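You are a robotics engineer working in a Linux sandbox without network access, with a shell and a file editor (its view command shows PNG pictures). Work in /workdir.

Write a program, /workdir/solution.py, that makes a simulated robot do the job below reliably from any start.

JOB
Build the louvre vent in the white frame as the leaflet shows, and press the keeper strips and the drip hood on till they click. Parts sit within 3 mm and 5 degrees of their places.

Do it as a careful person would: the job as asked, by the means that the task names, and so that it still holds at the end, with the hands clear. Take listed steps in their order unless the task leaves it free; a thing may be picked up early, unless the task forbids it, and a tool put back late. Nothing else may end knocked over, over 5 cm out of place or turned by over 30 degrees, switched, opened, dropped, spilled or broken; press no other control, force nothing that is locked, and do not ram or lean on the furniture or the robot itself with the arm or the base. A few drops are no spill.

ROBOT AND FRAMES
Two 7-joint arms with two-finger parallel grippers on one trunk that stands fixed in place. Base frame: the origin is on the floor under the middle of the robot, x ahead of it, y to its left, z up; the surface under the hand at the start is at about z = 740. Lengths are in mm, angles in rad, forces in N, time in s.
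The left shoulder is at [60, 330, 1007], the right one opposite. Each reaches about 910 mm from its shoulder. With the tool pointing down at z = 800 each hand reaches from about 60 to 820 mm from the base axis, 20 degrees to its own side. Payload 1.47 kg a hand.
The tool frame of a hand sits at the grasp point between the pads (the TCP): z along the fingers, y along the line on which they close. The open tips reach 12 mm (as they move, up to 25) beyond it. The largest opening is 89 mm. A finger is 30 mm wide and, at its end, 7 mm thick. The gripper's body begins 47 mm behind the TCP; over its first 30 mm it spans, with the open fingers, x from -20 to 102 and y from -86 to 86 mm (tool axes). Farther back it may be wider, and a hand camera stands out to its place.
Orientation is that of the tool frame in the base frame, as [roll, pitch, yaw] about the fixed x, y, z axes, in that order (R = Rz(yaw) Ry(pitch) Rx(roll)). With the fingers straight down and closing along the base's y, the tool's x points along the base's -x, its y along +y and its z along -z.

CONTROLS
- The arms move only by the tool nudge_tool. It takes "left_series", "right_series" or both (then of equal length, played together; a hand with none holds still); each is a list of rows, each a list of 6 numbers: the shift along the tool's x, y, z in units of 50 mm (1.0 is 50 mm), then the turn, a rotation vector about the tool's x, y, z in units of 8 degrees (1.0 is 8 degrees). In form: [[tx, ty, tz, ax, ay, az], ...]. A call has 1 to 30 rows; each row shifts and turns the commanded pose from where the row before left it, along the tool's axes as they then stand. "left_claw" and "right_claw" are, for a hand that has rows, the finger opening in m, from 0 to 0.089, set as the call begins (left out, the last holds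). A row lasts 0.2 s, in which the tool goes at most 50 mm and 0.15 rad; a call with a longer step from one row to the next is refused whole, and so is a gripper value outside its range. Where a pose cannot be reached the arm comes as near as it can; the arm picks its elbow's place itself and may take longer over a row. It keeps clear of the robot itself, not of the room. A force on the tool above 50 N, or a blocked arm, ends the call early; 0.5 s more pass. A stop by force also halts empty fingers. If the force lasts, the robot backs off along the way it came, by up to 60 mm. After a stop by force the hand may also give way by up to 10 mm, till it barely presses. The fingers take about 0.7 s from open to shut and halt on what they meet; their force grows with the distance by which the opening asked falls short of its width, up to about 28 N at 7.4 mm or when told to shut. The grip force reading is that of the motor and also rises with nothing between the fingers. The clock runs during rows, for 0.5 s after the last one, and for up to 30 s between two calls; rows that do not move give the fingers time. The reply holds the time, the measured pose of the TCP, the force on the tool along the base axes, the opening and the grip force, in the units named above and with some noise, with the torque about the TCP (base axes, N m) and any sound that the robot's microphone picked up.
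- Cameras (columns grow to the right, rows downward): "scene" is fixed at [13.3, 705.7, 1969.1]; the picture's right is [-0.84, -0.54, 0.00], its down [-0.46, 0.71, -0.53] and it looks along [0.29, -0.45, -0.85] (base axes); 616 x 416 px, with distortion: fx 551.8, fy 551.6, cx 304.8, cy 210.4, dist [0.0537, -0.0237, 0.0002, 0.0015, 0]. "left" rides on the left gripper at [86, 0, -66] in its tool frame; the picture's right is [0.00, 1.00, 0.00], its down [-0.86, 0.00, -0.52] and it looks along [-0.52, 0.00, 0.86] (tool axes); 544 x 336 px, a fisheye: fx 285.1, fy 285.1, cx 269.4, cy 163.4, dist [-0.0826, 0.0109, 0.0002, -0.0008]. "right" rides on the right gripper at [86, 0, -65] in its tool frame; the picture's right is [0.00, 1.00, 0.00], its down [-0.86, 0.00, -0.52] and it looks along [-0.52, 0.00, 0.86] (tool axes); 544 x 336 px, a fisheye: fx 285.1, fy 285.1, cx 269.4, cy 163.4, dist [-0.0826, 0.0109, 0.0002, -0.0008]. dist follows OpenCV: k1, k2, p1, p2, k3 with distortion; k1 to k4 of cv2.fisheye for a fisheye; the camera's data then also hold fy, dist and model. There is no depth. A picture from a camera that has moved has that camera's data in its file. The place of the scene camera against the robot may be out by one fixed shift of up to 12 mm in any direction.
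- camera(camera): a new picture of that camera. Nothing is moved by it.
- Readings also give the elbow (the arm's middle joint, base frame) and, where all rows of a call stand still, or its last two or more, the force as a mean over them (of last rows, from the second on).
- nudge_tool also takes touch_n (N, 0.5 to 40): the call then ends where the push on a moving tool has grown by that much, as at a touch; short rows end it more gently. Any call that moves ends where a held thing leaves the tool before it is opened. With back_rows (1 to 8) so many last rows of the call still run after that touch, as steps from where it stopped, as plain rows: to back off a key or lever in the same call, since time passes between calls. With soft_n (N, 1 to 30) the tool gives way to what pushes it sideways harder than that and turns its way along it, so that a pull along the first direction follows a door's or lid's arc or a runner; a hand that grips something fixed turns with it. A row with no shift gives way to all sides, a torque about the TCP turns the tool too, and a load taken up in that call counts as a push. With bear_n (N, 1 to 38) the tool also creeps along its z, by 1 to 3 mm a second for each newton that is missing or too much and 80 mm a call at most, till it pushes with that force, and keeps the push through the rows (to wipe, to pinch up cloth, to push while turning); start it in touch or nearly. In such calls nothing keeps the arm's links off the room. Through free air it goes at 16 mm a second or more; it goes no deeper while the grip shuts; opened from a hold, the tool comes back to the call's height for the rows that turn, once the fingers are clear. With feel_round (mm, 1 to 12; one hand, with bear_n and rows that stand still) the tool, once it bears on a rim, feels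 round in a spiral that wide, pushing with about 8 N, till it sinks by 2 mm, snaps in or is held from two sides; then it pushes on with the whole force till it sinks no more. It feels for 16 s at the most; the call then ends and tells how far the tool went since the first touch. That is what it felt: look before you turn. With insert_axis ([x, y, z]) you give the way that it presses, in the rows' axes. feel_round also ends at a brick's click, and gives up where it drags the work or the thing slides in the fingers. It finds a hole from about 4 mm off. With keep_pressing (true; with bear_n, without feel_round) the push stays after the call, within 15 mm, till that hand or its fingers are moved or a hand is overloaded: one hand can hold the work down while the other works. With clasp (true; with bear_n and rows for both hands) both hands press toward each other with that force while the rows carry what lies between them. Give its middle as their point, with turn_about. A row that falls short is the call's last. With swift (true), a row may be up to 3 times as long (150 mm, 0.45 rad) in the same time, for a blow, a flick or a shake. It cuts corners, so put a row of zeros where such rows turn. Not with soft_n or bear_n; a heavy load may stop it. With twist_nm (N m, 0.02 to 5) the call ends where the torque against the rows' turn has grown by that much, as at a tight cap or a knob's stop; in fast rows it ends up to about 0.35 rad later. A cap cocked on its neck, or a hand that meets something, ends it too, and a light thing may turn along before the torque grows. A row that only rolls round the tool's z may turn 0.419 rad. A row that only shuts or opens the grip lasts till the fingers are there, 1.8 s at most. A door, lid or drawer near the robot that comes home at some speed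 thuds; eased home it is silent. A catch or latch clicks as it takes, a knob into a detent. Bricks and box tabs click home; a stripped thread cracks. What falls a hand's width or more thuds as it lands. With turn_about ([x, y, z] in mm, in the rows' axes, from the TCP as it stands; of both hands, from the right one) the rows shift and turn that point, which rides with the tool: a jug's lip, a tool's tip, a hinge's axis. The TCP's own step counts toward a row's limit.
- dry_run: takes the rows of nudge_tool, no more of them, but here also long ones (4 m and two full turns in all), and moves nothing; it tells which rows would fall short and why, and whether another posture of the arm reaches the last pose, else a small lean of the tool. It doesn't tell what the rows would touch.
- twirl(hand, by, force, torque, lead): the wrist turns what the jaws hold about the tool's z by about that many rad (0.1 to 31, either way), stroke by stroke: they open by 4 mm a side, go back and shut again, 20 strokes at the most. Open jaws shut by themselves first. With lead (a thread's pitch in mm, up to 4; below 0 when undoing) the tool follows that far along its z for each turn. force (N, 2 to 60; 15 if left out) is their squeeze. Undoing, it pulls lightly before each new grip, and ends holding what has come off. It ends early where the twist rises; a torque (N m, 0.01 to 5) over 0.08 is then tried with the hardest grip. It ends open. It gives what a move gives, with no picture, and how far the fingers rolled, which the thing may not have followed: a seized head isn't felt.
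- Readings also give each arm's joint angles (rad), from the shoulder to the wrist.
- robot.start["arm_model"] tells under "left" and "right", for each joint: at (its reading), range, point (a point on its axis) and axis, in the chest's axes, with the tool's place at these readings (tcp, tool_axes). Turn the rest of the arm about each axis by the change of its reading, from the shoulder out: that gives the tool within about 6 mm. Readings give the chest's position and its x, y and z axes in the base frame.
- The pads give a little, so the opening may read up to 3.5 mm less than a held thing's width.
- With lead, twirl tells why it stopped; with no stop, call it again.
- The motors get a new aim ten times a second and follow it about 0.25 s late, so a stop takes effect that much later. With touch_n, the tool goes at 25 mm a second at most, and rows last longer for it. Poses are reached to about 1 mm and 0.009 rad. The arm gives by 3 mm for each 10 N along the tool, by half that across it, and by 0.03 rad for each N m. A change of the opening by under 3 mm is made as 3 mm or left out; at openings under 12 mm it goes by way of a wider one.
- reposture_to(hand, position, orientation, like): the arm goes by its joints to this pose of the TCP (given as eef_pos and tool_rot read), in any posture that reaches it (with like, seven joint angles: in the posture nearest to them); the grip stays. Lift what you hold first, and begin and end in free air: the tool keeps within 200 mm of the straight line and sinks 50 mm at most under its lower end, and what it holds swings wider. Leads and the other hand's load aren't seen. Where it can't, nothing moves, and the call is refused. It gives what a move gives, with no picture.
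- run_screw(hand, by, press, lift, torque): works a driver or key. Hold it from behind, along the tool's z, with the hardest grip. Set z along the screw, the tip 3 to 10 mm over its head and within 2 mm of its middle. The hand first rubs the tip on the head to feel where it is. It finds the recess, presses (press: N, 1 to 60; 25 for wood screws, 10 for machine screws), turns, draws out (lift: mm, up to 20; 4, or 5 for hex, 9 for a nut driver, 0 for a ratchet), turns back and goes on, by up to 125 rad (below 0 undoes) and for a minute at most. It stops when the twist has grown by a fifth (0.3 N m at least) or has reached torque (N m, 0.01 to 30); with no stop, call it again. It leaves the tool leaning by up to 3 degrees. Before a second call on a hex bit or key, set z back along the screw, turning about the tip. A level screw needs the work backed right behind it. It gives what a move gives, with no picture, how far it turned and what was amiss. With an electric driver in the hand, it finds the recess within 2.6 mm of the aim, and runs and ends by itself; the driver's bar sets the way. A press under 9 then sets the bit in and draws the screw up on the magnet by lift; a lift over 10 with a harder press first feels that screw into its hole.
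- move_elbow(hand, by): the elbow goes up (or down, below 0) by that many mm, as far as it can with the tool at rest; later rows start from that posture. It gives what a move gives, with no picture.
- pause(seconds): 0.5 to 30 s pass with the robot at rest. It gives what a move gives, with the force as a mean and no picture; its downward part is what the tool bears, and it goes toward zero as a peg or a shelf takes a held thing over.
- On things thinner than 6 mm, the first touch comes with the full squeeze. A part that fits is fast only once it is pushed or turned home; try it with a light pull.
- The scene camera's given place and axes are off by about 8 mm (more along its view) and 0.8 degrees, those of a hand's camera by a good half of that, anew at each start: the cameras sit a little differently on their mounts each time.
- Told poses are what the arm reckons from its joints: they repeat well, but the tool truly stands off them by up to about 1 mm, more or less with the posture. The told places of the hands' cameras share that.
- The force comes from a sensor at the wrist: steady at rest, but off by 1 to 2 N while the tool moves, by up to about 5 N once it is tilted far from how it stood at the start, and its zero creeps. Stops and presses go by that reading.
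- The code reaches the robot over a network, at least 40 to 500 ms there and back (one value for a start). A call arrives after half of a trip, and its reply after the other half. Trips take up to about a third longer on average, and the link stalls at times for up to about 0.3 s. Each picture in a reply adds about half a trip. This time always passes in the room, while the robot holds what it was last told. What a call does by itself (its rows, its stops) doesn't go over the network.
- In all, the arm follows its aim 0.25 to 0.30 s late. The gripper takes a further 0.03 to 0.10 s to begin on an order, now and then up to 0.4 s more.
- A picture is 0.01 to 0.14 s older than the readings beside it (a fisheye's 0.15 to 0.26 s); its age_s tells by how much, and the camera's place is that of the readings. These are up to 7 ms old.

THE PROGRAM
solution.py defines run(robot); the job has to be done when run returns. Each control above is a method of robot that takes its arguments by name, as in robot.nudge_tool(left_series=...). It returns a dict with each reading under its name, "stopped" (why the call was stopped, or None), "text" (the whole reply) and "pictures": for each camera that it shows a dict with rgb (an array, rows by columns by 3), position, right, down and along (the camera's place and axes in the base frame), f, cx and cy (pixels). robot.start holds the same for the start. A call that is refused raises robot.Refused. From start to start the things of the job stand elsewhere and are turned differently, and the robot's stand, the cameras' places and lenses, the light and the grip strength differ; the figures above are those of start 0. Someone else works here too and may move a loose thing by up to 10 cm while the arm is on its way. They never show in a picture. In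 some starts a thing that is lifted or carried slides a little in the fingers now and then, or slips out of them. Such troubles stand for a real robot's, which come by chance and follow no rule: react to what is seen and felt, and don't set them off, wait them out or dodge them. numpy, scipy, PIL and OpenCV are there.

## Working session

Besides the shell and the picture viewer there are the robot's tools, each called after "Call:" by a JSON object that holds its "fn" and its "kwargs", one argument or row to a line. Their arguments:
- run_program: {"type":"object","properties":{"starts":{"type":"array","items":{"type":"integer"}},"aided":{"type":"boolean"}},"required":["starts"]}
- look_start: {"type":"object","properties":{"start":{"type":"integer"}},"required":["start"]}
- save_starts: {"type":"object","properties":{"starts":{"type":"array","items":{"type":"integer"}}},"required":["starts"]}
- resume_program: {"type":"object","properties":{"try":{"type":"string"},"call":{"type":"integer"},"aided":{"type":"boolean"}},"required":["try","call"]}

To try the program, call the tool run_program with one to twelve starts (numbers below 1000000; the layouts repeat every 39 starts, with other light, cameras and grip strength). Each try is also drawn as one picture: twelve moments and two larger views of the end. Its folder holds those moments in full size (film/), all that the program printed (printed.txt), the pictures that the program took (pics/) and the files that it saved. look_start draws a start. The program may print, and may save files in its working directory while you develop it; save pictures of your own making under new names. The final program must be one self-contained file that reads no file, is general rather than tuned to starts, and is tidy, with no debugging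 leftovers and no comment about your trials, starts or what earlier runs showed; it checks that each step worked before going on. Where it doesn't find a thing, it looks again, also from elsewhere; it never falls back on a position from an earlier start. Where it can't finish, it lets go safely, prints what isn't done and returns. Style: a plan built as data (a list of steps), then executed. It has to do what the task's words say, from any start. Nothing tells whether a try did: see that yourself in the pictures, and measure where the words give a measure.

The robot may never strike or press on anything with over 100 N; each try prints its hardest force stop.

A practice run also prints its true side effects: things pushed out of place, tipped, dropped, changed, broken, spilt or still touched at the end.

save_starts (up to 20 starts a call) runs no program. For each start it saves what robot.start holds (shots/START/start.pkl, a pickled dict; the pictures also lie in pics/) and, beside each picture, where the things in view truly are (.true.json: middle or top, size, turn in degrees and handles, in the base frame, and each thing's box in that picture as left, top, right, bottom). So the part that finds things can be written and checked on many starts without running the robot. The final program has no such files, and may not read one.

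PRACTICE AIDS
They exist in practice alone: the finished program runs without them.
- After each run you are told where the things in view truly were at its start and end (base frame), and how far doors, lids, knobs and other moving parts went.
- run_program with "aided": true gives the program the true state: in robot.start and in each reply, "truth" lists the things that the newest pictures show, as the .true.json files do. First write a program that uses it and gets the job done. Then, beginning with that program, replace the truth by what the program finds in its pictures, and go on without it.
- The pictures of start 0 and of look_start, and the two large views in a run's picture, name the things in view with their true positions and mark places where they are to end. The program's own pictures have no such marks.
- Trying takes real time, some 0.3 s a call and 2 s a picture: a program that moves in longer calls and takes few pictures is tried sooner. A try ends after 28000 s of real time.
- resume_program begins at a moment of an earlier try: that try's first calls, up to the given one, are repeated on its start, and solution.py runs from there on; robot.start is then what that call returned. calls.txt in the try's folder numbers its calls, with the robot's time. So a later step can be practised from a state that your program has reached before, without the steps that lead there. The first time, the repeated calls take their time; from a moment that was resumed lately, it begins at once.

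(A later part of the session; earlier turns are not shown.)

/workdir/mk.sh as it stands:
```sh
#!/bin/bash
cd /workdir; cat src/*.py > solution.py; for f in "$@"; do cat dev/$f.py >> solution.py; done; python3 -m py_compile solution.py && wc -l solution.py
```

```bash
cd /workdir; cat dev/dbg.py dev/drops.py; ls dev tmp; cat tmp/common.py tmp/dr.py tmp/q.py; cat tmp/ed.py; cat lg.sh
```

```text
# ---- debugging suffix
import pickle, time, traceback
np.set_printoptions(precision=2, suppress=True, linewidth=200)
LOG = open('log.txt', 'w', buffering=1); REC = []; CTX = {'tag': '', 'n': 0, 'b': None}
def log(*a): print('%3d' % CTX['n'], *a, file=LOG)
def wrap(owner, name, after=None, before=None):
    raw = owner.__dict__[name] if isinstance(owner, type) else owner[name]
    static = isinstance(raw, staticmethod); f = raw.__func__ if static else raw
    def g(*a, **k):
        old = CTX['tag']; CTX['tag'] = name if name not in ('call', 'shoot', 'feel', 'move', 'swing_to') else old
        if before: before(*a, **k)
        t = time.process_time()
        try: r = f(*a, **k)
        except Trouble as e:
            if not getattr(e, 'seen', 0): log('   TROUBLE in', name, e); e.seen = 1
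            raise
        finally: CTX['tag'] = old
        CTX['dt'] = time.process_time() - t
        if after: after(r, *a, **k)
        return r
    if isinstance(owner, type): setattr(owner, name, staticmethod(g) if static else g)
    else: owner[name] = g
def P(p): return '(%.1f %.1f %.1f|%.1f)' % (*p[:3, 3], heading(p))
def _call(r, h, control, **k):
    CTX['n'] += 1
    if h.reading('grip_force') > 10: CTX['gap'] = h.gap
    for l in h.readings['text'].split('\n'):
        if 'heard' in l: log('   ', l, 'F', h.reading('ft_force'))
    if r and "row's line" not in r: log('    STOP', r)
wrap(Hand, 'call', _call)
def _shoot(s, h):
    CTX['n'] += 1; b = CTX['b']
    REC.append(dict(joints=h.joints, leverage=s.leverage, side=h.side, tool=s.tool, gap=h.gap, mount=h.mount, cal=h.calibrated, tag=CTX['tag'], n=CTX['n'],
                    pic=dict(rgb=s.rgb.astype(np.uint8), f=s.focal[0], fy=s.focal[1], cx=s.centre[0], cy=s.centre[1], dist=list(s.lens[3::-1])),
                    load=h.load and (h.load.kind.name, h.load.pose), fixed=[(t.kind.name, t.pose) for t in b.fixed], loose=[(t.kind.name, t.pose) for t in b.loose], focus=CTX.get('focus')))
wrap(Hand, 'shoot', _shoot)
_fit = fit_edges
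def fit_edges(*a, **k):
    r = _fit(*a, **k); CTX['fits'] = (CTX.get('fits', []) + [r])[-16:]; return r
def focus(part): CTX['focus'] = (part.kind.name, part.pose)
wrap(Builder, '__init__', lambda r, b, robot: CTX.update(b=b))
wrap(globals(), 'calibrate', lambda r, *a: log('calibrate', r is not None and P(r), 'sup', np.array([f.support for f in CTX['fits'][-7:]]), *[h.offsets for h in a[0]], '%.0fs' % CTX['dt']))
wrap(globals(), 'search', lambda r, kind, n, shots, *a: log('search', kind.name, len(shots), '%.1fs' % CTX['dt'], ' '.join('%.2f%s' % (t.merit, P(t.pose)) for t in r[:n + 1])))
wrap(Builder, 'attempt', None, lambda b, step: log('==', step.task, 't', b.hands[0].readings['time_s']))
def G(g):
    z = g.tool[:3, 2]; return 'grasp(%.0f %.0f %.0f|lean %.0f %.0f|yaw %.0f)' % (*g.tool[:3, 3], math.degrees(math.asin(-z[0])), math.degrees(math.asin(-z[1])), heading(g.tool))
wrap(Builder, 'plan_carry', lambda c, b, part, step: log(' plan', P(part.pose), None) if c is None else log(' plan', P(part.pose), c.hand.side, G(c.grasp), ' > '.join(map(P, c.track)) if c.track else 'lean %.0f' % math.degrees(math.acos(min(1, c.variant[2, 2]))), '%.1fs' % CTX['dt']))
wrap(Builder, 'look_over', None, lambda b, part, c: focus(part))
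wrap(Builder, 'confirm', lambda r, b, part, s: log(' confirm', r, difference(CTX['focus'][1], part.pose)[[0, 1, 2, 5]], 'sup', np.array([f.support for f in CTX['fits'][-14::2]]), '%.2f' % CTX['fits'][-1].support, CTX['fits'][-1].count))
wrap(Builder, 'pick_up', lambda r, b, part, h, g: log(' picked gap', h.gap, 'grip', h.reading('grip_force')))
wrap(Builder, 'measure', lambda r, h: log(' measure load', difference(inv(CTX['b'].in_hand[2].tool), h.load.pose), 'sup', np.array([f.support for f in CTX['fits'][-3:]]), 'gap', h.gap))
def _feel(r, h):
    CTX['feels'] = (CTX.get('feels', []) + [r])[-8:]
    if CTX['tag'] == 'lead_in':
        if CTX.get('free') is None: CTX['free'] = r; return
        ax = CTX['way'][0][:3, :3]; d = (r - CTX['free']) @ ax
        log('   at', difference(CTX['way'][-1], h.pose @ h.load.pose)[:3], 'F', d[0], 'M', d[1].round())
wrap(Hand, 'feel', _feel)
wrap(Builder, 'lead_in', lambda r, b, h, way, step: log(' lead_in ->', r, difference(way[-1], h.pose @ h.load.pose)[:3], 'F', h.reading('ft_force')), lambda b, h, way, step: CTX.update(free=None, way=way))
wrap(Builder, 'descend')
_move = Hand.move
def move(h, *a, **k):
    r = _move(h, *a, **k)
    if CTX['tag'] == 'bear': CTX['bear'].append(h.reading('ft_force').round().astype(int).tolist())
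    return r
Hand.move = move
wrap(Hand, 'bear', lambda r, h, p, f: log('   bear', p, len(CTX['bear']), CTX['bear'][-4:]), lambda *a: CTX.update(bear=[]))
wrap(Builder, 'slide', lambda r, b, part, h, g, t: log(' slid to', P(part.pose), 'gap', CTX.get('gap')))
wrap(globals(), 'table_edge', lambda r, shots, f: log('edge', difference(f, r)[0]))
wrap(Builder, 'stroke', lambda r, b, part, s, e, f=0: log('  stroke', f, 'N short %.1f' % r, difference(part.pose, e)[:3]))
for _n in ('set_down', 'let_go', 'build_in', 'approach'): wrap(Builder, _n)
_routes = Bench.routes
def routes(self, hand, end):
    for i, r in enumerate(_routes(self, hand, end)):
        CTX['detour'] = i; CTX['tries'] = CTX.get('tries', 0) + 1
        yield r
Bench.routes = routes
wrap(Bench, 'swing_to', lambda r, b, h, p, o=None: CTX['tries'] > 2 and log('    route', CTX['tries'], 'detour', CTX['detour'], h.joints), lambda b, h, p, o=None: CTX.update(tries=0))
_swing = Hand.swing
def swing(self, joints):
    try: _swing(self, joints)
    except self.robot.Refused as e: log('    REFUSED', self.side, self.joints, '->', joints, e); raise
    if abs(self.joints - joints).max() > 0.1: log('    other posture', joints, self.joints)
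Hand.swing = swing
_run = run
def run(robot):
    t = time.time()
    try: _run(robot)
    except Exception: traceback.print_exc(file=LOG); raise
    finally:
        log('end: cpu %.0f wall %.0f' % (time.process_time(), time.time() - t)); pickle.dump(REC, open('rec.pkl', 'wb'))

# ---- deliberate drops: pictures for the search of fallen parts
def _run(robot):
    b = Builder(robot)
    b.survey({SCREEN: 1, COMB: 2, KEEPER: 2, HOOD: 1, SLAT: 7})
    rng = np.random.default_rng(int(b.frame.pose[0, 3] * 1000)); truths = []
    for i in (3, 10, 1, 0, 11, 4, 2, 12, 5):
        step = PLAN[i]; log('==', step.task)
        try:
            for _ in range(4):
                part, carry = b.approach(step)
                if carry.grasp not in SLIDING + TURNING: break
                b.slide(part, carry.hand, carry.grasp, carry.track)
            hand = carry.hand
            b.pick_up(part, hand, carry.grasp)
            f = rng.choice([0, rng.uniform(0, 0.3), rng.uniform(0.1, 0.6)]); roll = rng.choice([0, 25, -25, 45, -45]) * (1 if step.kind is not SCREEN else 0.3)
            here = hand.aim @ hand.load.pose
            goal = shift(*(b.frame.pose - here)[:2, 3] * f) @ shift(60 * (step.kind is HOOD)) @ here @ turn('z', 40 * f * rng.normal()) @ turn('x', roll) @ inv(hand.load.pose)
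            hand.move(b.raised(hand.gap, hand.load, goal))
            at = hand.pose @ hand.load.pose
            hand.grip(60); hand.load, b.in_hand = None, None
            CTX['focus'] = (step.kind.name, at); CTX['tag'] = 'drop%d' % len(truths)
            b.look(np.r_[at[:2, 3], b.table], 5)
            CTX['tag'] = ''
            truths.append(b.hands[0].readings.get('truth')); log('DROP', len(truths) - 1, step.kind.name, P(at), 'f %.2f roll %d' % (f, roll))
            pickle.dump(truths, open('truths.pkl', 'wb'))
        except Trouble: b.let_go()
    b.park()
dev:
all0.py
arm0.py
crop.py
dbg.py
drops.py
e1.py
e10.py
e11.py
e12.py
e13.py
e2.py
e3.py
e4.py
e5.py
e6.py
e7.py
e8.py
e9.py
err.py
fit0.py
hood.py
hood2.py
kin0.py
lib0.py
mont.py
only.py
push1.py
pv.py
show.py
slidex.py
valid.py
vis0.py

tmp:
a.png
a.py
b.png
c.png
c1.py
c2.py
c3.py
c4.py
c5.py
cal.pkl
cal_037_start41.pkl
cal_037_start44.pkl
cal_037_start56.pkl
cal_037_start71.pkl
cal_040_start110.pkl
cal_040_start43.pkl
cal_040_start45.pkl
cal_040_start47.pkl
cal_040_start51.pkl
cal_040_start54.pkl
cal_040_start58.pkl
cal_040_start66.pkl
cal_040_start73.pkl
cal_040_start77.pkl
cal_040_start80.pkl
cal_041_start110.pkl
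cal_041_start43.pkl
cal_041_start51.pkl
cal_041_start54.pkl
cal_041_start80.pkl
cl.py
common.py
dr.py
e.py
e1.py
e2.py
ed.py
f1.pkl
f1.py
f2.pkl
f2.py
f3.pkl
f3.py
f4.pkl
f4.py
f5.py
f6.py
f7.py
fing.pkl
h1.py
i1.py
i2.py
i3.py
i4.py
k.py
lay.pkl
lst.py
mklay.py
o1
o1.txt
o2
o2.txt
p1.out
p1.py
p1a.out
p1b.out
p2.py
p3.py
p4.py
q.py
q1.py
q2.py
q3.py
q4.py
recal.py
stat.py
t1.py
t2.py
t3.py
t4.py
t5.py
t6.py
t7.py
v1.py
v2.py
v3.py
v4.py
v5.py
v6.py
x.py
import pickle,glob,time,sys,os
for f in sorted(glob.glob('/workdir/src/[abc]_*.py')): exec(compile(open(f).read(),f,'exec'))
exec(open('/workdir/dev/pv.py').read())
np.set_printoptions(precision=2,suppress=True,linewidth=170)
lay=pickle.load(open('/workdir/tmp/lay.pkl','rb'))
M0=np.eye(4); M0[:3,:3]=np.array([[0,1,0],[-0.8566,0,-0.5159],[-0.5159,0,0.8566]]).T; M0[:3,3]=86.5,0,-66.4
def mkshot(h,pic,T,gap,lev=None):
    h.pose,h.gap,h.leverage=T,gap,lev; return Shot(h,pic)
class H:
    def __init__(s): s.mount=M0.copy(); s.calibrated=False
def load(s):
    V=pickle.load(open(f'/workdir/runs/021_start{s}/views.pkl','rb')); hands={'left':H(),'right':H()}; out=[]
    for v in V:
        T=np.eye(4); T[:3,3]=v['pose'][0]; T[:3,:3]=v['pose'][1]
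        sh=mkshot(hands[v['h']],v['pic'],T,v['gap']); sh.tag=v['tag']; out.append(sh)
    return list(hands.values()),out
def true_frame(s):
    S=[t['centre'] for t in lay[s%39] if t['name']=='louvre slat']; return shift(np.median([s[0] for s in S])+44,np.median([s[1] for s in S])-270,740)
STARTS=(0,4,7,9,15,18,22,26,29,30,32,38)
def truth(s,kind):
    nm={'screen':'insect screen','comb':'black slat comb','slat':'louvre slat','keeper strip':'white keeper strip','drip hood':'drip hood','leaflet':'leaflet'}
    if kind is FRAME: return [true_frame(s)@shift(1)]
    T=lay[s%39]
    if kind is LEAFLET: T=[t for t in pickle.load(open(f'/workdir/runs/021_start{s}/things.pkl','rb')) if t['name']=='leaflet' and -200<t['centre'][1]<400]
    out=[]
    for t in T:
        if t['name']==nm[kind.name]:
            P=shift(*t['centre'][:2],t['foot_top_z'][0])@turn('z',t['yaw']+(90 if kind in(SCREEN,COMB,KEEPER) else 0))
            out.append(P@shift(0,-96.5) if kind is LEAFLET else P)
    return out
def err(s,kind,P):
    best=None
    for T in truth(s,kind):
        for f in ((0,180) if kind in (SCREEN,SLAT,KEEPER) else (0,)):
            d=difference(T@turn('z',f),P)[[0,1,2,5]]
            if best is None or norm(d)<norm(best): best=d
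    return best if best is not None else np.full(4,999.)
def calibrated(s):
    cal=pickle.load(open('/workdir/tmp/cal.pkl','rb')); hands,shots=load(s)
    for h,m in zip(hands,cal[s][1]): h.mount=m
    return hands,shots,cal[s][0]
AREA=(240,1080,-640,700)
def draw(sh,things,sc=1.5,gam=0.8):
    im=cv2.resize((255*(sh.rgb/255)**gam).astype(np.uint8),None,fx=sc,fy=sc,interpolation=cv2.INTER_CUBIC)
    for t in things:
        idx,px,n=visible_edges(sh,t.kind.shape,inv(sh.camera)@t.pose,())
        for p in px: cv2.circle(im,tuple(np.round(((p+.5)*sc-.5)*8).astype(int)),6,(255,0,255),-1,cv2.LINE_AA,3)
    return np.ascontiguousarray(im[::-1,::-1])
KINDS={k.name:k for k in (FRAME,LEAFLET,SCREEN,COMB,SLAT,KEEPER,HOOD)}
def rec(run,tags=None):
    out=[]
    for r in pickle.load(open(glob.glob(f'/workdir/runs/{int(run):03d}_*/rec.pkl')[0] if str(run).isdigit() else f'/workdir/runs/{run}/rec.pkl','rb')):
        if tags and r['tag'] not in tags: continue
        h=H(); h.mount=r['mount']; h.calibrated=r['cal']; h.side=r['side']
        sh=mkshot(h,r['pic'],r['tool'],r['gap'],r.get('leverage')); sh.tag=r['tag']; sh.joints=r.get('joints'); sh.n=r['n']; sh.gap=r['gap']
        sh.load=r['load'] and Thing(KINDS[r['load'][0]],r['load'][1]); sh.focus=r['focus'] and Thing(KINDS[r['focus'][0]],r['focus'][1])
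        sh.fixed=[Thing(KINDS[n],p) for n,p in r['fixed']]; sh.loose=[Thing(KINDS[n],p) for n,p in r['loose']]
        out.append(sh)
    return out
import os
exec(open('/workdir/tmp/common.py').read().replace('[abc]_',os.environ.get('PARTS','[a-f]_')))
NM={'screen':'insect screen','comb':'black slat comb','slat':'louvre slat','keeper strip':'white keeper strip','drip hood':'drip hood'}
def drops(s,run='046'):
    S=rec(f'{run}_start{s}'); T=pickle.load(open(f'/workdir/runs/{run}_start{s}/truths.pkl','rb')); out=[]
    for k,t in enumerate(T):
        shots=[x for x in S if x.tag=='drop%d'%k]
        if shots: out.append((f'{s}.{k}',shots,[u for u in t or [] if u['name']==NM[shots[0].focus.kind.name]]))
    return out
def crop(sh,p,things=(),w=330,h=250,sc=1.0):
    im=draw(sh,things,sc); c=(np.array(sh.rgb.shape[1::-1])-sh.project(p))*sc
    x=int(np.clip(c[0]-w/2,0,im.shape[1]-w)); y=int(np.clip(c[1]-h/2,0,im.shape[0]-h)); return im[y:y+h,x:x+w].copy()
def sheet(ims,cols=5):
    ims=ims+[ims[0]*0]*(-len(ims)%cols); cv2.imwrite('/workdir/tmp/a.png',np.vstack([np.hstack(ims[i:i+cols]) for i in range(0,len(ims),cols)])[...,::-1])
def label(im,t): cv2.putText(im,t,(3,14),0,0.5,(255,255,0),1,cv2.LINE_AA); return im
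def centre(t): return moved(t.pose,(t.kind.hull.low+t.kind.hull.high)/2)
def perr(t,tr):
    c=centre(t); u=min(tr,key=lambda u:norm(c-u['centre'])) if tr else None
    if u is None: return np.full(4,999.)
    d=(c-u['centre'])@t.pose[:3,:3]; tilt=math.degrees(math.acos(np.clip(t.pose[2,2],-1,1)))
    return np.r_[d,min(abs(tilt-u['tilt']),abs(180-tilt-u['tilt']) if t.kind is SLAT else 999)]
def context(shots):
    sh=shots[0]; first=[t for t in FIRST(sh) if t.pose[2,3]>742]
    return sh.fixed+sh.loose,[Thing(RACKS[p.kind],p.pose@shift(z=740-p.pose[2,3])) for p in first]
exec(open('tmp/dr.py').read())
for s in map(int,sys.argv[1:]):
    first=[x for x in rec(f'046_start{s}',['look_over'])][0].loose; FIRST=lambda sh:first
    for name,shots,tr in drops(s):
        k=shots[0].focus.kind; others,racks=context(shots); t=time.time()
        tr=[u for u in tr if all(norm(centre(o)-u['centre'])>5 for o in others)]
        seeds=search_fallen(k,shots,740,others+racks)
        E=np.array([perr(Thing(k,p),tr) for _,p in seeds]); ok=np.flatnonzero((norm(E[:,1:3],axis=1)<6)&(abs(E[:,0])<90))
        print(name,k.name[:6],'%.1fs'%(time.time()-t),len(tr),'tilt',[u['tilt'] for u in tr],'rank',ok[:5],'of',len(seeds),E[ok[0]].round() if len(ok) else '',flush=True)
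def sub(f,a,b):
    f='/workdir/'+f; s=open(f).read(); assert s.count(a)==1,(f,s.count(a),a); open(f,'w').write(s.replace(a,b))
def between(f,a,b,new):
    f='/workdir/'+f; s=open(f).read(); i=s.index(a); j=s.index(b,i+1) if b else len(s); open(f,'w').write(s[:i]+new+s[j:])

A,B,C,D,E,F,G=[f'src/{n}.py' for n in 'a_geometry b_vision c_find d_robot e_plan f_bench g_job'.split()]
#!/bin/bash
# lg.sh run [pattern to drop]
cut -c1-230 $(ls -d /workdir/runs/$1*)/log.txt | grep -v "${2:-   at \|search}"
```

```bash
cd /workdir; mkdir -p wip; mv src/c_find2.py wip/; cp -r src src_ok5; ./mk.sh dbg
```

```text
1569 solution.py
```

Call:
{"fn": "run_program", "kwargs": {
  "starts": [194,188,163,171,174,175,190,158,166,167,169,170]
}}

```text
start 194: the program ran to its end; ended at 1082 s after 643 calls; force stops 0; side effects: none; picture: runs/047_start194/film.png
truly, at the start (base frame, mm): insect screen middle [590.0, -326.0, 748.0], turned -175.0 degrees; black slat comb middle [631.0, -126.0, 767.0], turned -90.0 degrees; black slat comb middle [631.0, -178.0, 767.0], turned -90.0 degrees; louvre slat middle [531.0, 305.0, 764.0], turned -90.0 degrees; louvre slat middle [561.0, 305.0, 764.0], turned -90.0 degrees; louvre slat middle [591.0, 305.0, 764.0], turned -90.0 degrees; louvre slat middle [621.0, 305.0, 764.0], turned -90.0 degrees; louvre slat middle [651.0, 305.0, 764.0], turned -90.0 degrees; louvre slat middle [681.0, 305.0, 764.0], turned -90.0 degrees; louvre slat middle [711.0, 305.0, 764.0], turned -90.0 degrees; white keeper strip middle [766.0, 370.0, 746.0], turned -171.0 degrees; white keeper strip middle [891.0, 238.0, 746.0], turned 17.0 degrees; drip hood middle [738.0, -292.0, 747.0], turned 92.0 degrees
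truly, at the end (base frame, mm): insect screen middle [667.0, 35.0, 761.0], turned 90.0 degrees; black slat comb middle [667.0, 123.0, 776.0], turned -90.0 degrees; black slat comb middle [666.0, -54.0, 776.0], turned -90.0 degrees; louvre slat middle [697.0, 35.0, 779.0], turned -90.0 degrees; louvre slat middle [751.0, 36.0, 779.0], turned 90.0 degrees; louvre slat middle [724.0, 34.0, 779.0], turned 90.0 degrees; louvre slat middle [643.0, 34.0, 779.0], turned 90.0 degrees; louvre slat middle [616.0, 34.0, 779.0], turned -90.0 degrees; louvre slat middle [670.0, 34.0, 779.0], turned 90.0 degrees; louvre slat middle [589.0, 35.0, 779.0], turned -90.0 degrees; white keeper strip middle [666.0, -54.0, 803.0], turned -90.0 degrees; white keeper strip middle [667.0, 123.0, 803.0], turned 90.0 degrees; drip hood middle [782.0, 35.0, 796.0], turned -90.0 degrees
truly, parts that move: mailer right inner wall turns from 90 (shut) to 0 (open) degrees: 0 at the start, 0 to 0 on the way, 0 at the end
The louvre vent is built.

start 188: the program ran to its end; ended at 963 s after 545 calls; force stops 0; side effects: none; picture: runs/047_start188/film.png
truly, at the start (base frame, mm): insect screen middle [593.0, -279.0, 748.0], turned 147.0 degrees; black slat comb middle [631.0, -26.0, 767.0], turned -90.0 degrees; black slat comb middle [631.0, -78.0, 767.0], turned -90.0 degrees; louvre slat middle [531.0, 405.0, 764.0], turned -90.0 degrees; louvre slat middle [561.0, 405.0, 764.0], turned -90.0 degrees; louvre slat middle [591.0, 405.0, 764.0], turned -90.0 degrees; louvre slat middle [621.0, 405.0, 764.0], turned -90.0 degrees; louvre slat middle [651.0, 405.0, 764.0], turned -90.0 degrees; louvre slat middle [681.0, 405.0, 764.0], turned -90.0 degrees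; louvre slat middle [711.0, 405.0, 764.0], turned -90.0 degrees; white keeper strip middle [766.0, 430.0, 746.0], turned -4.0 degrees; white keeper strip middle [917.0, 471.0, 746.0], turned -84.0 degrees; drip hood middle [818.0, -29.0, 747.0], turned 75.0 degrees
truly, at the end (base frame, mm): insect screen middle [666.0, 135.0, 761.0], turned 90.0 degrees; black slat comb middle [666.0, 223.0, 776.0], turned -90.0 degrees; louvre slat middle [589.0, 135.0, 779.0], turned 90.0 degrees; louvre slat middle [643.0, 134.0, 779.0], turned 90.0 degrees; louvre slat middle [697.0, 135.0, 779.0], turned -90.0 degrees; louvre slat middle [724.0, 135.0, 779.0], turned -90.0 degrees; louvre slat middle [751.0, 135.0, 779.0], turned -90.0 degrees; louvre slat middle [670.0, 135.0, 779.0], turned 90.0 degrees; louvre slat middle [616.0, 136.0, 779.0], turned -90.0 degrees; white keeper strip middle [667.0, 46.0, 803.0], turned -90.0 degrees; white keeper strip middle [666.0, 223.0, 803.0], turned -90.0 degrees; drip hood middle [782.0, 135.0, 796.0], turned -90.0 degrees
truly, parts that move: mailer right inner wall turns from 90 (shut) to 0 (open) degrees: 0 at the start, 0 to 0 on the way, 0 at the end
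The louvre vent is built.

start 163: the program ran to its end; ended at 1047 s after 621 calls; force stops 0; side effects: none; picture: runs/047_start163/film.png
truly, at the start (base frame, mm): insect screen middle [677.0, -447.0, 748.0], turned 13.0 degrees; black slat comb middle [581.0, -176.0, 767.0], turned -90.0 degrees; black slat comb middle [581.0, -228.0, 767.0], turned -90.0 degrees; louvre slat middle [481.0, 255.0, 764.0], turned -90.0 degrees; louvre slat middle [511.0, 255.0, 764.0], turned -90.0 degrees; louvre slat middle [541.0, 255.0, 764.0], turned -90.0 degrees; louvre slat middle [571.0, 255.0, 764.0], turned -90.0 degrees; louvre slat middle [601.0, 255.0, 764.0], turned -90.0 degrees; louvre slat middle [631.0, 255.0, 764.0], turned -90.0 degrees; louvre slat middle [661.0, 255.0, 764.0], turned -90.0 degrees; white keeper strip middle [716.0, 249.0, 746.0], turned -5.0 degrees; white keeper strip middle [869.0, 326.0, 746.0], turned 118.0 degrees; drip hood middle [867.0, -238.0, 747.0], turned 179.0 degrees
truly, at the end (base frame, mm): insect screen middle [616.0, -14.0, 761.0], turned 90.0 degrees; black slat comb middle [617.0, 73.0, 776.0], turned -90.0 degrees; black slat comb middle [617.0, -104.0, 776.0], turned -90.0 degrees; louvre slat middle [674.0, -16.0, 779.0], turned 90.0 degrees; louvre slat middle [647.0, -15.0, 779.0], turned -90.0 degrees; louvre slat middle [701.0, -16.0, 779.0], turned -90.0 degrees; louvre slat middle [620.0, -16.0, 779.0], turned 90.0 degrees; louvre slat middle [593.0, -16.0, 779.0], turned 90.0 degrees; louvre slat middle [566.0, -15.0, 779.0], turned -90.0 degrees; louvre slat middle [539.0, -15.0, 779.0], turned -90.0 degrees; white keeper strip middle [617.0, -104.0, 803.0], turned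 90.0 degrees; white keeper strip middle [617.0, 73.0, 803.0], turned 90.0 degrees; drip hood middle [732.0, -15.0, 796.0], turned -90.0 degrees; mailer right front ear middle [487.0, 720.0, 741.0], turned to -0.0 degrees (shut 90.0, open 0.0); label middle [629.0, 515.0, 815.0], turned -90.0 degrees; mailer right inner wall middle [571.0, 647.0, 741.0], turned to 0.0 degrees (shut 90.0, open 0.0)
truly, parts that move: mailer right front ear turns from 90 (shut) to 0 (open) degrees: -0 at the start, -0 to -0 on the way, -0 at the end; mailer right inner wall turns from 90 (shut) to 0 (open) degrees: 0 at the start, 0 to 0 on the way, 0 at the end; mailer right wall top turns from 90 (shut) to 0 (open) degrees: 0 at the start, 0 to 0 on the way, 0 at the end
The louvre vent is built.

start 171: the program ran to its end; ended at 883 s after 490 calls; force stops 0; side effects: none; picture: runs/047_start171/film.png
truly, at the start (base frame, mm): insect screen middle [484.0, -299.0, 748.0], turned 55.0 degrees; black slat comb middle [481.0, -76.0, 767.0], turned -90.0 degrees; black slat comb middle [714.0, -83.0, 763.0], turned -92.0 degrees; louvre slat middle [381.0, 355.0, 764.0], turned -90.0 degrees; louvre slat middle [411.0, 355.0, 764.0], turned -90.0 degrees; louvre slat middle [441.0, 355.0, 764.0], turned -90.0 degrees; louvre slat middle [471.0, 355.0, 764.0], turned -90.0 degrees; louvre slat middle [501.0, 355.0, 764.0], turned -90.0 degrees; louvre slat middle [531.0, 355.0, 764.0], turned -90.0 degrees; louvre slat middle [561.0, 355.0, 764.0], turned -90.0 degrees; white keeper strip middle [643.0, 384.0, 746.0], turned 12.0 degrees; white keeper strip middle [710.0, 178.0, 746.0], turned 176.0 degrees; drip hood middle [864.0, -186.0,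 747.0], turned 159.0 degrees; label middle [529.0, 615.0, 815.0], turned -90.0 degrees; label feeder middle [567.0, 615.0, 777.0], turned -90.0 degrees
truly, at the end (base frame, mm): insect screen middle [517.0, 86.0, 761.0], turned 90.0 degrees; black slat comb middle [516.0, 174.0, 776.0], turned -90.0 degrees; black slat comb middle [516.0, -3.0, 776.0], turned -90.0 degrees; louvre slat middle [465.0, 86.0, 779.0], turned 90.0 degrees; louvre slat middle [600.0, 84.0, 779.0], turned -90.0 degrees; louvre slat middle [546.0, 85.0, 779.0], turned -90.0 degrees; louvre slat middle [519.0, 85.0, 779.0], turned 90.0 degrees; louvre slat middle [573.0, 85.0, 779.0], turned 90.0 degrees; louvre slat middle [492.0, 86.0, 779.0], turned 90.0 degrees; louvre slat middle [438.0, 85.0, 779.0], turned 90.0 degrees; white keeper strip middle [516.0, 174.0, 803.0], turned 90.0 degrees; white keeper strip middle [516.0, -3.0, 803.0], turned 90.0 degrees; drip hood middle [632.0, 85.0, 796.0], turned -90.0 degrees; label middle [529.0, 615.0, 815.0], turned -90.0 degrees; label feeder middle [567.0, 615.0, 777.0], turned -90.0 degrees; mailer right inner wall middle [471.0, 747.0, 741.0], turned to 0.0 degrees (shut 90.0, open 0.0)
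truly, parts that move: mailer right inner wall turns from 90 (shut) to 0 (open) degrees: 0 at the start, 0 to 0 on the way, 0 at the end
The louvre vent is built.

start 174: the program ran to its end; ended at 1022 s after 522 calls; force stops 0; side effects: none; picture: runs/047_start174/film.png
truly, at the start (base frame, mm): insect screen middle [480.0, -329.0, 748.0], turned -179.0 degrees; black slat comb middle [639.0, -242.0, 763.0], turned 172.0 degrees; black slat comb middle [760.0, -132.0, 763.0], turned 6.0 degrees; louvre slat middle [431.0, 305.0, 764.0], turned -90.0 degrees; louvre slat middle [461.0, 305.0, 764.0], turned -90.0 degrees; louvre slat middle [491.0, 305.0, 764.0], turned -90.0 degrees; louvre slat middle [521.0, 305.0, 764.0], turned -90.0 degrees; louvre slat middle [551.0, 305.0, 764.0], turned -90.0 degrees; louvre slat middle [581.0, 305.0, 764.0], turned -90.0 degrees; louvre slat middle [611.0, 305.0, 764.0], turned -90.0 degrees; white keeper strip middle [802.0, 321.0, 746.0], turned -102.0 degrees; white keeper strip middle [753.0, 145.0, 746.0], turned -12.0 degrees; drip hood middle [706.0, -262.0, 747.0], turned -86.0 degrees
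truly, at the end (base frame, mm): insect screen middle [567.0, 35.0, 761.0], turned -90.0 degrees; black slat comb middle [566.0, 124.0, 776.0], turned -90.0 degrees; black slat comb middle [566.0, -54.0, 776.0], turned -90.0 degrees; louvre slat middle [542.0, 35.0, 779.0], turned 90.0 degrees; louvre slat middle [569.0, 36.0, 779.0], turned -90.0 degrees; louvre slat middle [623.0, 35.0, 779.0], turned -90.0 degrees; louvre slat middle [650.0, 35.0, 779.0], turned -90.0 degrees; louvre slat middle [596.0, 35.0, 779.0], turned -90.0 degrees; louvre slat middle [515.0, 35.0, 779.0], turned -90.0 degrees; louvre slat middle [488.0, 35.0, 779.0], turned 90.0 degrees; white keeper strip middle [566.0, 124.0, 803.0], turned -90.0 degrees; white keeper strip middle [566.0, -54.0, 803.0], turned 90.0 degrees; drip hood middle [682.0, 35.0, 796.0], turned -90.0 degrees; label middle [579.0, 565.0, 815.0], turned -90.0 degrees; mailer right front ear middle [437.0, 770.0, 741.0], turned to -0.0 degrees (shut 90.0, open 0.0); mailer right inner wall middle [521.0, 697.0, 741.0], turned to 0.0 degrees (shut 90.0, open 0.0)
truly, parts that move: mailer right front ear turns from 90 (shut) to 0 (open) degrees: -0 at the start, -0 to -0 on the way, -0 at the end; mailer right inner wall turns from 90 (shut) to 0 (open) degrees: 0 at the start, 0 to 0 on the way, 0 at the end; mailer right wall top turns from 90 (shut) to 0 (open) degrees: 0 at the start, 0 to 0 on the way, 0 at the end
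The louvre vent is built.

start 175: the program ran to its end; ended at 1019 s after 535 calls; force stops 0; side effects: none; picture: runs/047_start175/film.png
truly, at the start (base frame, mm): insect screen middle [552.0, -389.0, 748.0], turned -151.0 degrees; black slat comb middle [581.0, -126.0, 767.0], turned -90.0 degrees; black slat comb middle [581.0, -178.0, 767.0], turned -90.0 degrees; louvre slat middle [481.0, 305.0, 764.0], turned -90.0 degrees; louvre slat middle [511.0, 305.0, 764.0], turned -90.0 degrees; louvre slat middle [541.0, 305.0, 764.0], turned -90.0 degrees; louvre slat middle [571.0, 305.0, 764.0], turned -90.0 degrees; louvre slat middle [601.0, 305.0, 764.0], turned -90.0 degrees; louvre slat middle [631.0, 305.0, 764.0], turned -90.0 degrees; louvre slat middle [661.0, 305.0, 764.0], turned -90.0 degrees; white keeper strip middle [706.0, 286.0, 746.0], turned 0.0 degrees; white keeper strip middle [798.0, 307.0, 746.0], turned -180.0 degrees; drip hood middle [852.0, -291.0, 747.0], turned -157.0 degrees; label middle [629.0, 565.0, 815.0], turned -90.0 degrees
truly, at the end (base frame, mm): insect screen middle [616.0, 35.0, 761.0], turned -90.0 degrees; black slat comb middle [616.0, 123.0, 776.0], turned -90.0 degrees; black slat comb middle [616.0, -54.0, 776.0], turned -90.0 degrees; louvre slat middle [565.0, 35.0, 779.0], turned -90.0 degrees; louvre slat middle [673.0, 35.0, 779.0], turned -90.0 degrees; louvre slat middle [700.0, 36.0, 779.0], turned -90.0 degrees; louvre slat middle [592.0, 34.0, 779.0], turned 90.0 degrees; louvre slat middle [619.0, 35.0, 779.0], turned 90.0 degrees; louvre slat middle [646.0, 35.0, 779.0], turned 90.0 degrees; louvre slat middle [538.0, 34.0, 779.0], turned 90.0 degrees; white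 keeper strip middle [616.0, -54.0, 803.0], turned -90.0 degrees; white keeper strip middle [616.0, 123.0, 803.0], turned 90.0 degrees; drip hood middle [732.0, 35.0, 796.0], turned -90.0 degrees; label middle [629.0, 565.0, 815.0], turned -90.0 degrees
truly, parts that move: mailer right front ear turns from 90 (shut) to 0 (open) degrees: -0 at the start, -0 to -0 on the way, -0 at the end; mailer right inner wall turns from 90 (shut) to 0 (open) degrees: 0 at the start, 0 to 0 on the way, 0 at the end
The louvre vent is built.

start 190: the program ran to its end; ended at 1115 s after 515 calls; force stops 0; side effects: none; picture: runs/047_start190/film.png
truly, at the start (base frame, mm): insect screen middle [520.0, -470.0, 748.0], turned 1.0 degrees; black slat comb middle [581.0, -226.0, 767.0], turned -90.0 degrees; black slat comb middle [581.0, -278.0, 767.0], turned -90.0 degrees; louvre slat middle [481.0, 205.0, 764.0], turned -90.0 degrees; louvre slat middle [511.0, 205.0, 764.0], turned -90.0 degrees; louvre slat middle [541.0, 205.0, 764.0], turned -90.0 degrees; louvre slat middle [571.0, 205.0, 764.0], turned -90.0 degrees; louvre slat middle [601.0, 205.0, 764.0], turned -90.0 degrees; louvre slat middle [631.0, 205.0, 764.0], turned -90.0 degrees; louvre slat middle [661.0, 205.0, 764.0], turned -90.0 degrees; white keeper strip middle [710.0, 230.0, 746.0], turned -4.0 degrees; white keeper strip middle [886.0, 193.0, 746.0], turned -71.0 degrees; drip hood middle [733.0, -370.0, 747.0], turned -6.0 degrees; label middle [629.0, 465.0, 815.0], turned -90.0 degrees
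truly, at the end (base frame, mm): insect screen middle [616.0, -66.0, 761.0], turned -90.0 degrees; black slat comb middle [616.0, 23.0, 776.0], turned -90.0 degrees; black slat comb middle [617.0, -154.0, 776.0], turned -90.0 degrees; louvre slat middle [700.0, -66.0, 779.0], turned 90.0 degrees; louvre slat middle [592.0, -66.0, 779.0], turned 90.0 degrees; louvre slat middle [673.0, -66.0, 779.0], turned -90.0 degrees; louvre slat middle [619.0, -66.0, 779.0], turned -90.0 degrees; louvre slat middle [646.0, -66.0, 779.0], turned -90.0 degrees; louvre slat middle [538.0, -66.0, 779.0], turned -90.0 degrees; louvre slat middle [565.0, -65.0, 779.0], turned -90.0 degrees; white keeper strip middle [616.0, 23.0, 803.0], turned 90.0 degrees; white keeper strip middle [617.0, -154.0, 803.0], turned -90.0 degrees; drip hood middle [732.0, -65.0, 796.0], turned -90.0 degrees; mailer right front ear middle [487.0, 670.0, 741.0], turned to -0.0 degrees (shut 90.0, open 0.0); label middle [629.0, 465.0, 815.0], turned -90.0 degrees; mailer right inner wall middle [571.0, 597.0, 741.0], turned to 0.0 degrees (shut 90.0, open 0.0)
truly, parts that move: mailer right front ear turns from 90 (shut) to 0 (open) degrees: -0 at the start, -0 to -0 on the way, -0 at the end; mailer right inner wall turns from 90 (shut) to 0 (open) degrees: 0 at the start, 0 to 0 on the way, 0 at the end; mailer right wall top turns from 90 (shut) to 0 (open) degrees: 0 at the start, 0 to 0 on the way, 0 at the end
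The louvre vent is built.

start 158: the program ran to its end; ended at 1472 s after 716 calls; force stops 0; side effects: none; picture: runs/047_start158/film.png
truly, at the start (base frame, mm): insect screen middle [458.0, -440.0, 748.0], turned -162.0 degrees; black slat comb middle [481.0, -226.0, 767.0], turned -90.0 degrees; black slat comb middle [360.0, -28.0, 763.0], turned -2.0 degrees; louvre slat middle [381.0, 205.0, 764.0], turned -90.0 degrees; louvre slat middle [411.0, 205.0, 764.0], turned -90.0 degrees; louvre slat middle [441.0, 205.0, 764.0], turned -90.0 degrees; louvre slat middle [471.0, 205.0, 764.0], turned -90.0 degrees; louvre slat middle [501.0, 205.0, 764.0], turned -90.0 degrees; louvre slat middle [531.0, 205.0, 764.0], turned -90.0 degrees; louvre slat middle [561.0, 205.0, 764.0], turned -90.0 degrees; white keeper strip middle [602.0, 220.0, 746.0], turned -2.0 degrees; white keeper strip middle [666.0, 262.0, 746.0], turned -10.0 degrees; drip hood middle [747.0, -405.0, 747.0], turned -26.0 degrees; label middle [529.0, 465.0, 815.0], turned -90.0 degrees
truly, at the end (base frame, mm): insect screen middle [517.0, -65.0, 761.0], turned -90.0 degrees; black slat comb middle [517.0, 23.0, 776.0], turned -90.0 degrees; black slat comb middle [517.0, -153.0, 776.0], turned -90.0 degrees; louvre slat middle [466.0, -66.0, 779.0], turned -90.0 degrees; louvre slat middle [520.0, -65.0, 779.0], turned -90.0 degrees; louvre slat middle [574.0, -66.0, 779.0], turned 90.0 degrees; louvre slat middle [547.0, -65.0, 779.0], turned -90.0 degrees; louvre slat middle [493.0, -66.0, 779.0], turned -90.0 degrees; louvre slat middle [601.0, -65.0, 779.0], turned -90.0 degrees; louvre slat middle [547.0, 204.0, 759.0], turned -89.0 degrees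; white keeper strip middle [602.0, 220.0, 746.0], turned -2.0 degrees; white keeper strip middle [666.0, 262.0, 746.0], turned -10.0 degrees; drip hood middle [747.0, -405.0, 747.0], turned -26.0 degrees; label middle [529.0, 465.0, 815.0], turned -90.0 degrees; mailer right front ear middle [387.0, 670.0, 741.0], turned to -0.0 degrees (shut 90.0, open 0.0); mailer right inner wall middle [471.0, 597.0, 741.0], turned to 0.0 degrees (shut 90.0, open 0.0)
truly, parts that move: mailer right front ear turns from 90 (shut) to 0 (open) degrees: -0 at the start, -0 to -0 on the way, -0 at the end; mailer right inner wall turns from 90 (shut) to 0 (open) degrees: 0 at the start, 0 to 0 on the way, 0 at the end; mailer right wall top turns from 90 (shut) to 0 (open) degrees: 0 at the start, 0 to 0 on the way, 0 at the end
Stopped: no slat is to be found within reach. Not done: start the last slat in its slots by the near wall and let it slide home; press a keeper strip onto the left comb; press a keeper strip onto the right comb; press the drip hood onto the far wall

start 166: the program ran to its end; ended at 961 s after 481 calls; force stops 0; side effects: none; picture: runs/047_start166/film.png
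truly, at the start (base frame, mm): insect screen middle [485.0, -402.0, 748.0], turned 115.0 degrees; black slat comb middle [481.0, -176.0, 767.0], turned -90.0 degrees; black slat comb middle [481.0, -228.0, 767.0], turned -90.0 degrees; louvre slat middle [381.0, 255.0, 764.0], turned -90.0 degrees; louvre slat middle [411.0, 255.0, 764.0], turned -90.0 degrees; louvre slat middle [441.0, 255.0, 764.0], turned -90.0 degrees; louvre slat middle [471.0, 255.0, 764.0], turned -90.0 degrees; louvre slat middle [501.0, 255.0, 764.0], turned -90.0 degrees; louvre slat middle [531.0, 255.0, 764.0], turned -90.0 degrees; louvre slat middle [561.0, 255.0, 764.0], turned -90.0 degrees; white keeper strip middle [612.0, 237.0, 746.0], turned -9.0 degrees; white keeper strip middle [678.0, 258.0, 746.0], turned -4.0 degrees; drip hood middle [669.0, -282.0, 747.0], turned -74.0 degrees; label middle [529.0, 515.0, 815.0], turned -90.0 degrees
truly, at the end (base frame, mm): insect screen middle [517.0, -15.0, 761.0], turned -90.0 degrees; black slat comb middle [516.0, 73.0, 776.0], turned -90.0 degrees; black slat comb middle [516.0, -104.0, 776.0], turned -90.0 degrees; louvre slat middle [492.0, -15.0, 779.0], turned 90.0 degrees; louvre slat middle [573.0, -15.0, 779.0], turned -90.0 degrees; louvre slat middle [600.0, -16.0, 779.0], turned 90.0 degrees; louvre slat middle [546.0, -16.0, 779.0], turned 90.0 degrees; louvre slat middle [519.0, -15.0, 779.0], turned 90.0 degrees; louvre slat middle [465.0, -16.0, 779.0], turned -90.0 degrees; louvre slat middle [438.0, -16.0, 779.0], turned 90.0 degrees; white keeper strip middle [516.0, -104.0, 803.0], turned 90.0 degrees; white keeper strip middle [516.0, 73.0, 803.0], turned -90.0 degrees; drip hood middle [632.0, -15.0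, 796.0], turned -90.0 degrees; label middle [529.0, 515.0, 815.0], turned -90.0 degrees; mailer right front ear middle [387.0, 720.0, 741.0], turned to -0.0 degrees (shut 90.0, open 0.0); mailer right inner wall middle [471.0, 647.0, 741.0], turned to 0.0 degrees (shut 90.0, open 0.0)
truly, parts that move: mailer right front ear turns from 90 (shut) to 0 (open) degrees: -0 at the start, -0 to -0 on the way, -0 at the end; mailer right inner wall turns from 90 (shut) to 0 (open) degrees: 0 at the start, 0 to 0 on the way, 0 at the end
The louvre vent is built.

start 167: the program ran to its end; ended at 881 s after 492 calls; force stops 0; side effects: none; picture: runs/047_start167/film.png
truly, at the start (base frame, mm): insect screen middle [381.0, -296.0, 748.0], turned -10.0 degrees; black slat comb middle [636.0, -21.0, 763.0], turned -172.0 degrees; black slat comb middle [431.0, -128.0, 767.0], turned -90.0 degrees; louvre slat middle [331.0, 355.0, 764.0], turned -90.0 degrees; louvre slat middle [361.0, 355.0, 764.0], turned -90.0 degrees; louvre slat middle [391.0, 355.0, 764.0], turned -90.0 degrees; louvre slat middle [421.0, 355.0, 764.0], turned -90.0 degrees; louvre slat middle [451.0, 355.0, 764.0], turned -90.0 degrees; louvre slat middle [481.0, 355.0, 764.0], turned -90.0 degrees; louvre slat middle [511.0, 355.0, 764.0], turned -90.0 degrees; white keeper strip middle [634.0, 455.0, 746.0], turned -104.0 degrees; white keeper strip middle [648.0, 234.0, 746.0], turned 2.0 degrees; drip hood middle [677.0, -276.0, 747.0], turned -152.0 degrees; label middle [479.0, 615.0, 815.0], turned -90.0 degrees; label feeder middle [517.0, 615.0, 777.0], turned -90.0 degrees
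truly, at the end (base frame, mm): insect screen middle [467.0, 85.0, 761.0], turned -90.0 degrees; black slat comb middle [465.0, 173.0, 776.0], turned -90.0 degrees; black slat comb middle [467.0, -4.0, 776.0], turned -90.0 degrees; louvre slat middle [388.0, 84.0, 779.0], turned 90.0 degrees; louvre slat middle [523.0, 84.0, 779.0], turned 90.0 degrees; louvre slat middle [550.0, 85.0, 779.0], turned -90.0 degrees; louvre slat middle [469.0, 85.0, 779.0], turned 90.0 degrees; louvre slat middle [496.0, 84.0, 779.0], turned 90.0 degrees; louvre slat middle [442.0, 85.0, 779.0], turned -90.0 degrees; louvre slat middle [415.0, 85.0, 779.0], turned 90.0 degrees; white keeper strip middle [467.0, -4.0, 803.0], turned 90.0 degrees; white keeper strip middle [465.0, 173.0, 803.0], turned 90.0 degrees; drip hood middle [582.0, 85.0, 796.0], turned -90.0 degrees; label middle [479.0, 615.0, 815.0], turned -90.0 degrees; label feeder middle [517.0, 615.0, 777.0], turned -90.0 degrees; mailer right inner wall middle [421.0, 747.0, 741.0], turned to 0.0 degrees (shut 90.0, open 0.0)
truly, parts that move: mailer right inner wall turns from 90 (shut) to 0 (open) degrees: 0 at the start, 0 to 0 on the way, 0 at the end
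The louvre vent is built.

start 169: the program ran to its end; ended at 920 s after 499 calls; force stops 0; side effects: none; picture: runs/047_start169/film.png
truly, at the start (base frame, mm): insect screen middle [484.0, -484.0, 748.0], turned -32.0 degrees; black slat comb middle [481.0, -226.0, 767.0], turned -90.0 degrees; black slat comb middle [481.0, -278.0, 767.0], turned -90.0 degrees; louvre slat middle [381.0, 205.0, 764.0], turned -90.0 degrees; louvre slat middle [411.0, 205.0, 764.0], turned -90.0 degrees; louvre slat middle [441.0, 205.0, 764.0], turned -90.0 degrees; louvre slat middle [471.0, 205.0, 764.0], turned -90.0 degrees; louvre slat middle [501.0, 205.0, 764.0], turned -90.0 degrees; louvre slat middle [531.0, 205.0, 764.0], turned -90.0 degrees; louvre slat middle [561.0, 205.0, 764.0], turned -90.0 degrees; white keeper strip middle [611.0, 207.0, 746.0], turned 9.0 degrees; white keeper strip middle [682.0, 141.0, 746.0], turned 10.0 degrees; drip hood middle [757.0, -356.0, 747.0], turned 115.0 degrees
truly, at the end (base frame, mm): insect screen middle [517.0, -65.0, 761.0], turned 90.0 degrees; black slat comb middle [517.0, 23.0, 776.0], turned -90.0 degrees; black slat comb middle [516.0, -154.0, 776.0], turned -90.0 degrees; louvre slat middle [466.0, -65.0, 779.0], turned -90.0 degrees; louvre slat middle [574.0, -66.0, 779.0], turned 90.0 degrees; louvre slat middle [547.0, -66.0, 779.0], turned 90.0 degrees; louvre slat middle [601.0, -65.0, 779.0], turned -90.0 degrees; louvre slat middle [520.0, -66.0, 779.0], turned 90.0 degrees; louvre slat middle [493.0, -65.0, 779.0], turned 90.0 degrees; louvre slat middle [439.0, -65.0, 779.0], turned 90.0 degrees; white keeper strip middle [517.0, 23.0, 803.0], turned 90.0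 degrees; white keeper strip middle [516.0, -154.0, 803.0], turned -90.0 degrees; drip hood middle [632.0, -65.0, 796.0], turned -90.0 degrees; label middle [529.0, 465.0, 815.0], turned -90.0 degrees; mailer right front ear middle [387.0, 670.0, 741.0], turned to -0.0 degrees (shut 90.0, open 0.0); mailer right inner wall middle [471.0, 597.0, 741.0], turned to 0.0 degrees (shut 90.0, open 0.0)
truly, parts that move: mailer right front ear turns from 90 (shut) to 0 (open) degrees: -0 at the start, -0 to -0 on the way, -0 at the end; mailer right inner wall turns from 90 (shut) to 0 (open) degrees: 0 at the start, 0 to 0 on the way, 0 at the end; mailer right wall top turns from 90 (shut) to 0 (open) degrees: 0 at the start, 0 to 0 on the way, 0 at the end; mailer front wall turns from 90 (shut) to 0 (open) degrees: 0 at the start, 0 to 0 on the way, 0 at the end
The louvre vent is built.

start 170: the program ran to its end; ended at 890 s after 479 calls; force stops 0; side effects: none; picture: runs/047_start170/film.png
truly, at the start (base frame, mm): insect screen middle [618.0, -253.0, 748.0], turned 98.0 degrees; black slat comb middle [431.0, -26.0, 767.0], turned -90.0 degrees; black slat comb middle [431.0, -78.0, 767.0], turned -90.0 degrees; louvre slat middle [331.0, 405.0, 764.0], turned -90.0 degrees; louvre slat middle [361.0, 405.0, 764.0], turned -90.0 degrees; louvre slat middle [391.0, 405.0, 764.0], turned -90.0 degrees; louvre slat middle [421.0, 405.0, 764.0], turned -90.0 degrees; louvre slat middle [451.0, 405.0, 764.0], turned -90.0 degrees; louvre slat middle [481.0, 405.0, 764.0], turned -90.0 degrees; louvre slat middle [511.0, 405.0, 764.0], turned -90.0 degrees; white keeper strip middle [565.0, 411.0, 746.0], turned 0.0 degrees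; white keeper strip middle [635.0, 439.0, 746.0], turned -5.0 degrees; drip hood middle [632.0, -27.0, 747.0], turned -114.0 degrees; label middle [479.0, 665.0, 815.0], turned -90.0 degrees; label feeder middle [517.0, 665.0, 777.0], turned -90.0 degrees; leaflet middle [798.0, 161.0, 873.0], turned -88.0 degrees
truly, at the end (base frame, mm): insect screen middle [467.0, 135.0, 761.0], turned 90.0 degrees; black slat comb middle [465.0, 46.0, 776.0], turned -90.0 degrees; black slat comb middle [466.0, 224.0, 776.0], turned -90.0 degrees; louvre slat middle [388.0, 136.0, 779.0], turned 90.0 degrees; louvre slat middle [442.0, 135.0, 779.0], turned -90.0 degrees; louvre slat middle [550.0, 134.0, 779.0], turned 90.0 degrees; louvre slat middle [523.0, 135.0, 779.0], turned 90.0 degrees; louvre slat middle [469.0, 136.0, 779.0], turned 90.0 degrees; louvre slat middle [496.0, 135.0, 779.0], turned 90.0 degrees; louvre slat middle [415.0, 135.0, 779.0], turned -90.0 degrees; white keeper strip middle [465.0, 46.0, 803.0], turned 90.0 degrees; white keeper strip middle [466.0, 224.0, 803.0], turned -90.0 degrees; drip hood middle [582.0, 135.0, 796.0], turned -90.0 degrees; label middle [479.0, 665.0, 815.0], turned -90.0 degrees; label feeder middle [517.0, 665.0, 777.0], turned -90.0 degrees; mailer right inner wall middle [421.0, 797.0, 741.0], turned to 0.0 degrees (shut 90.0, open 0.0)
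truly, parts that move: mailer right inner wall turns from 90 (shut) to 0 (open) degrees: 0 at the start, 0 to 0 on the way, 0 at the end
The louvre vent is built.
```

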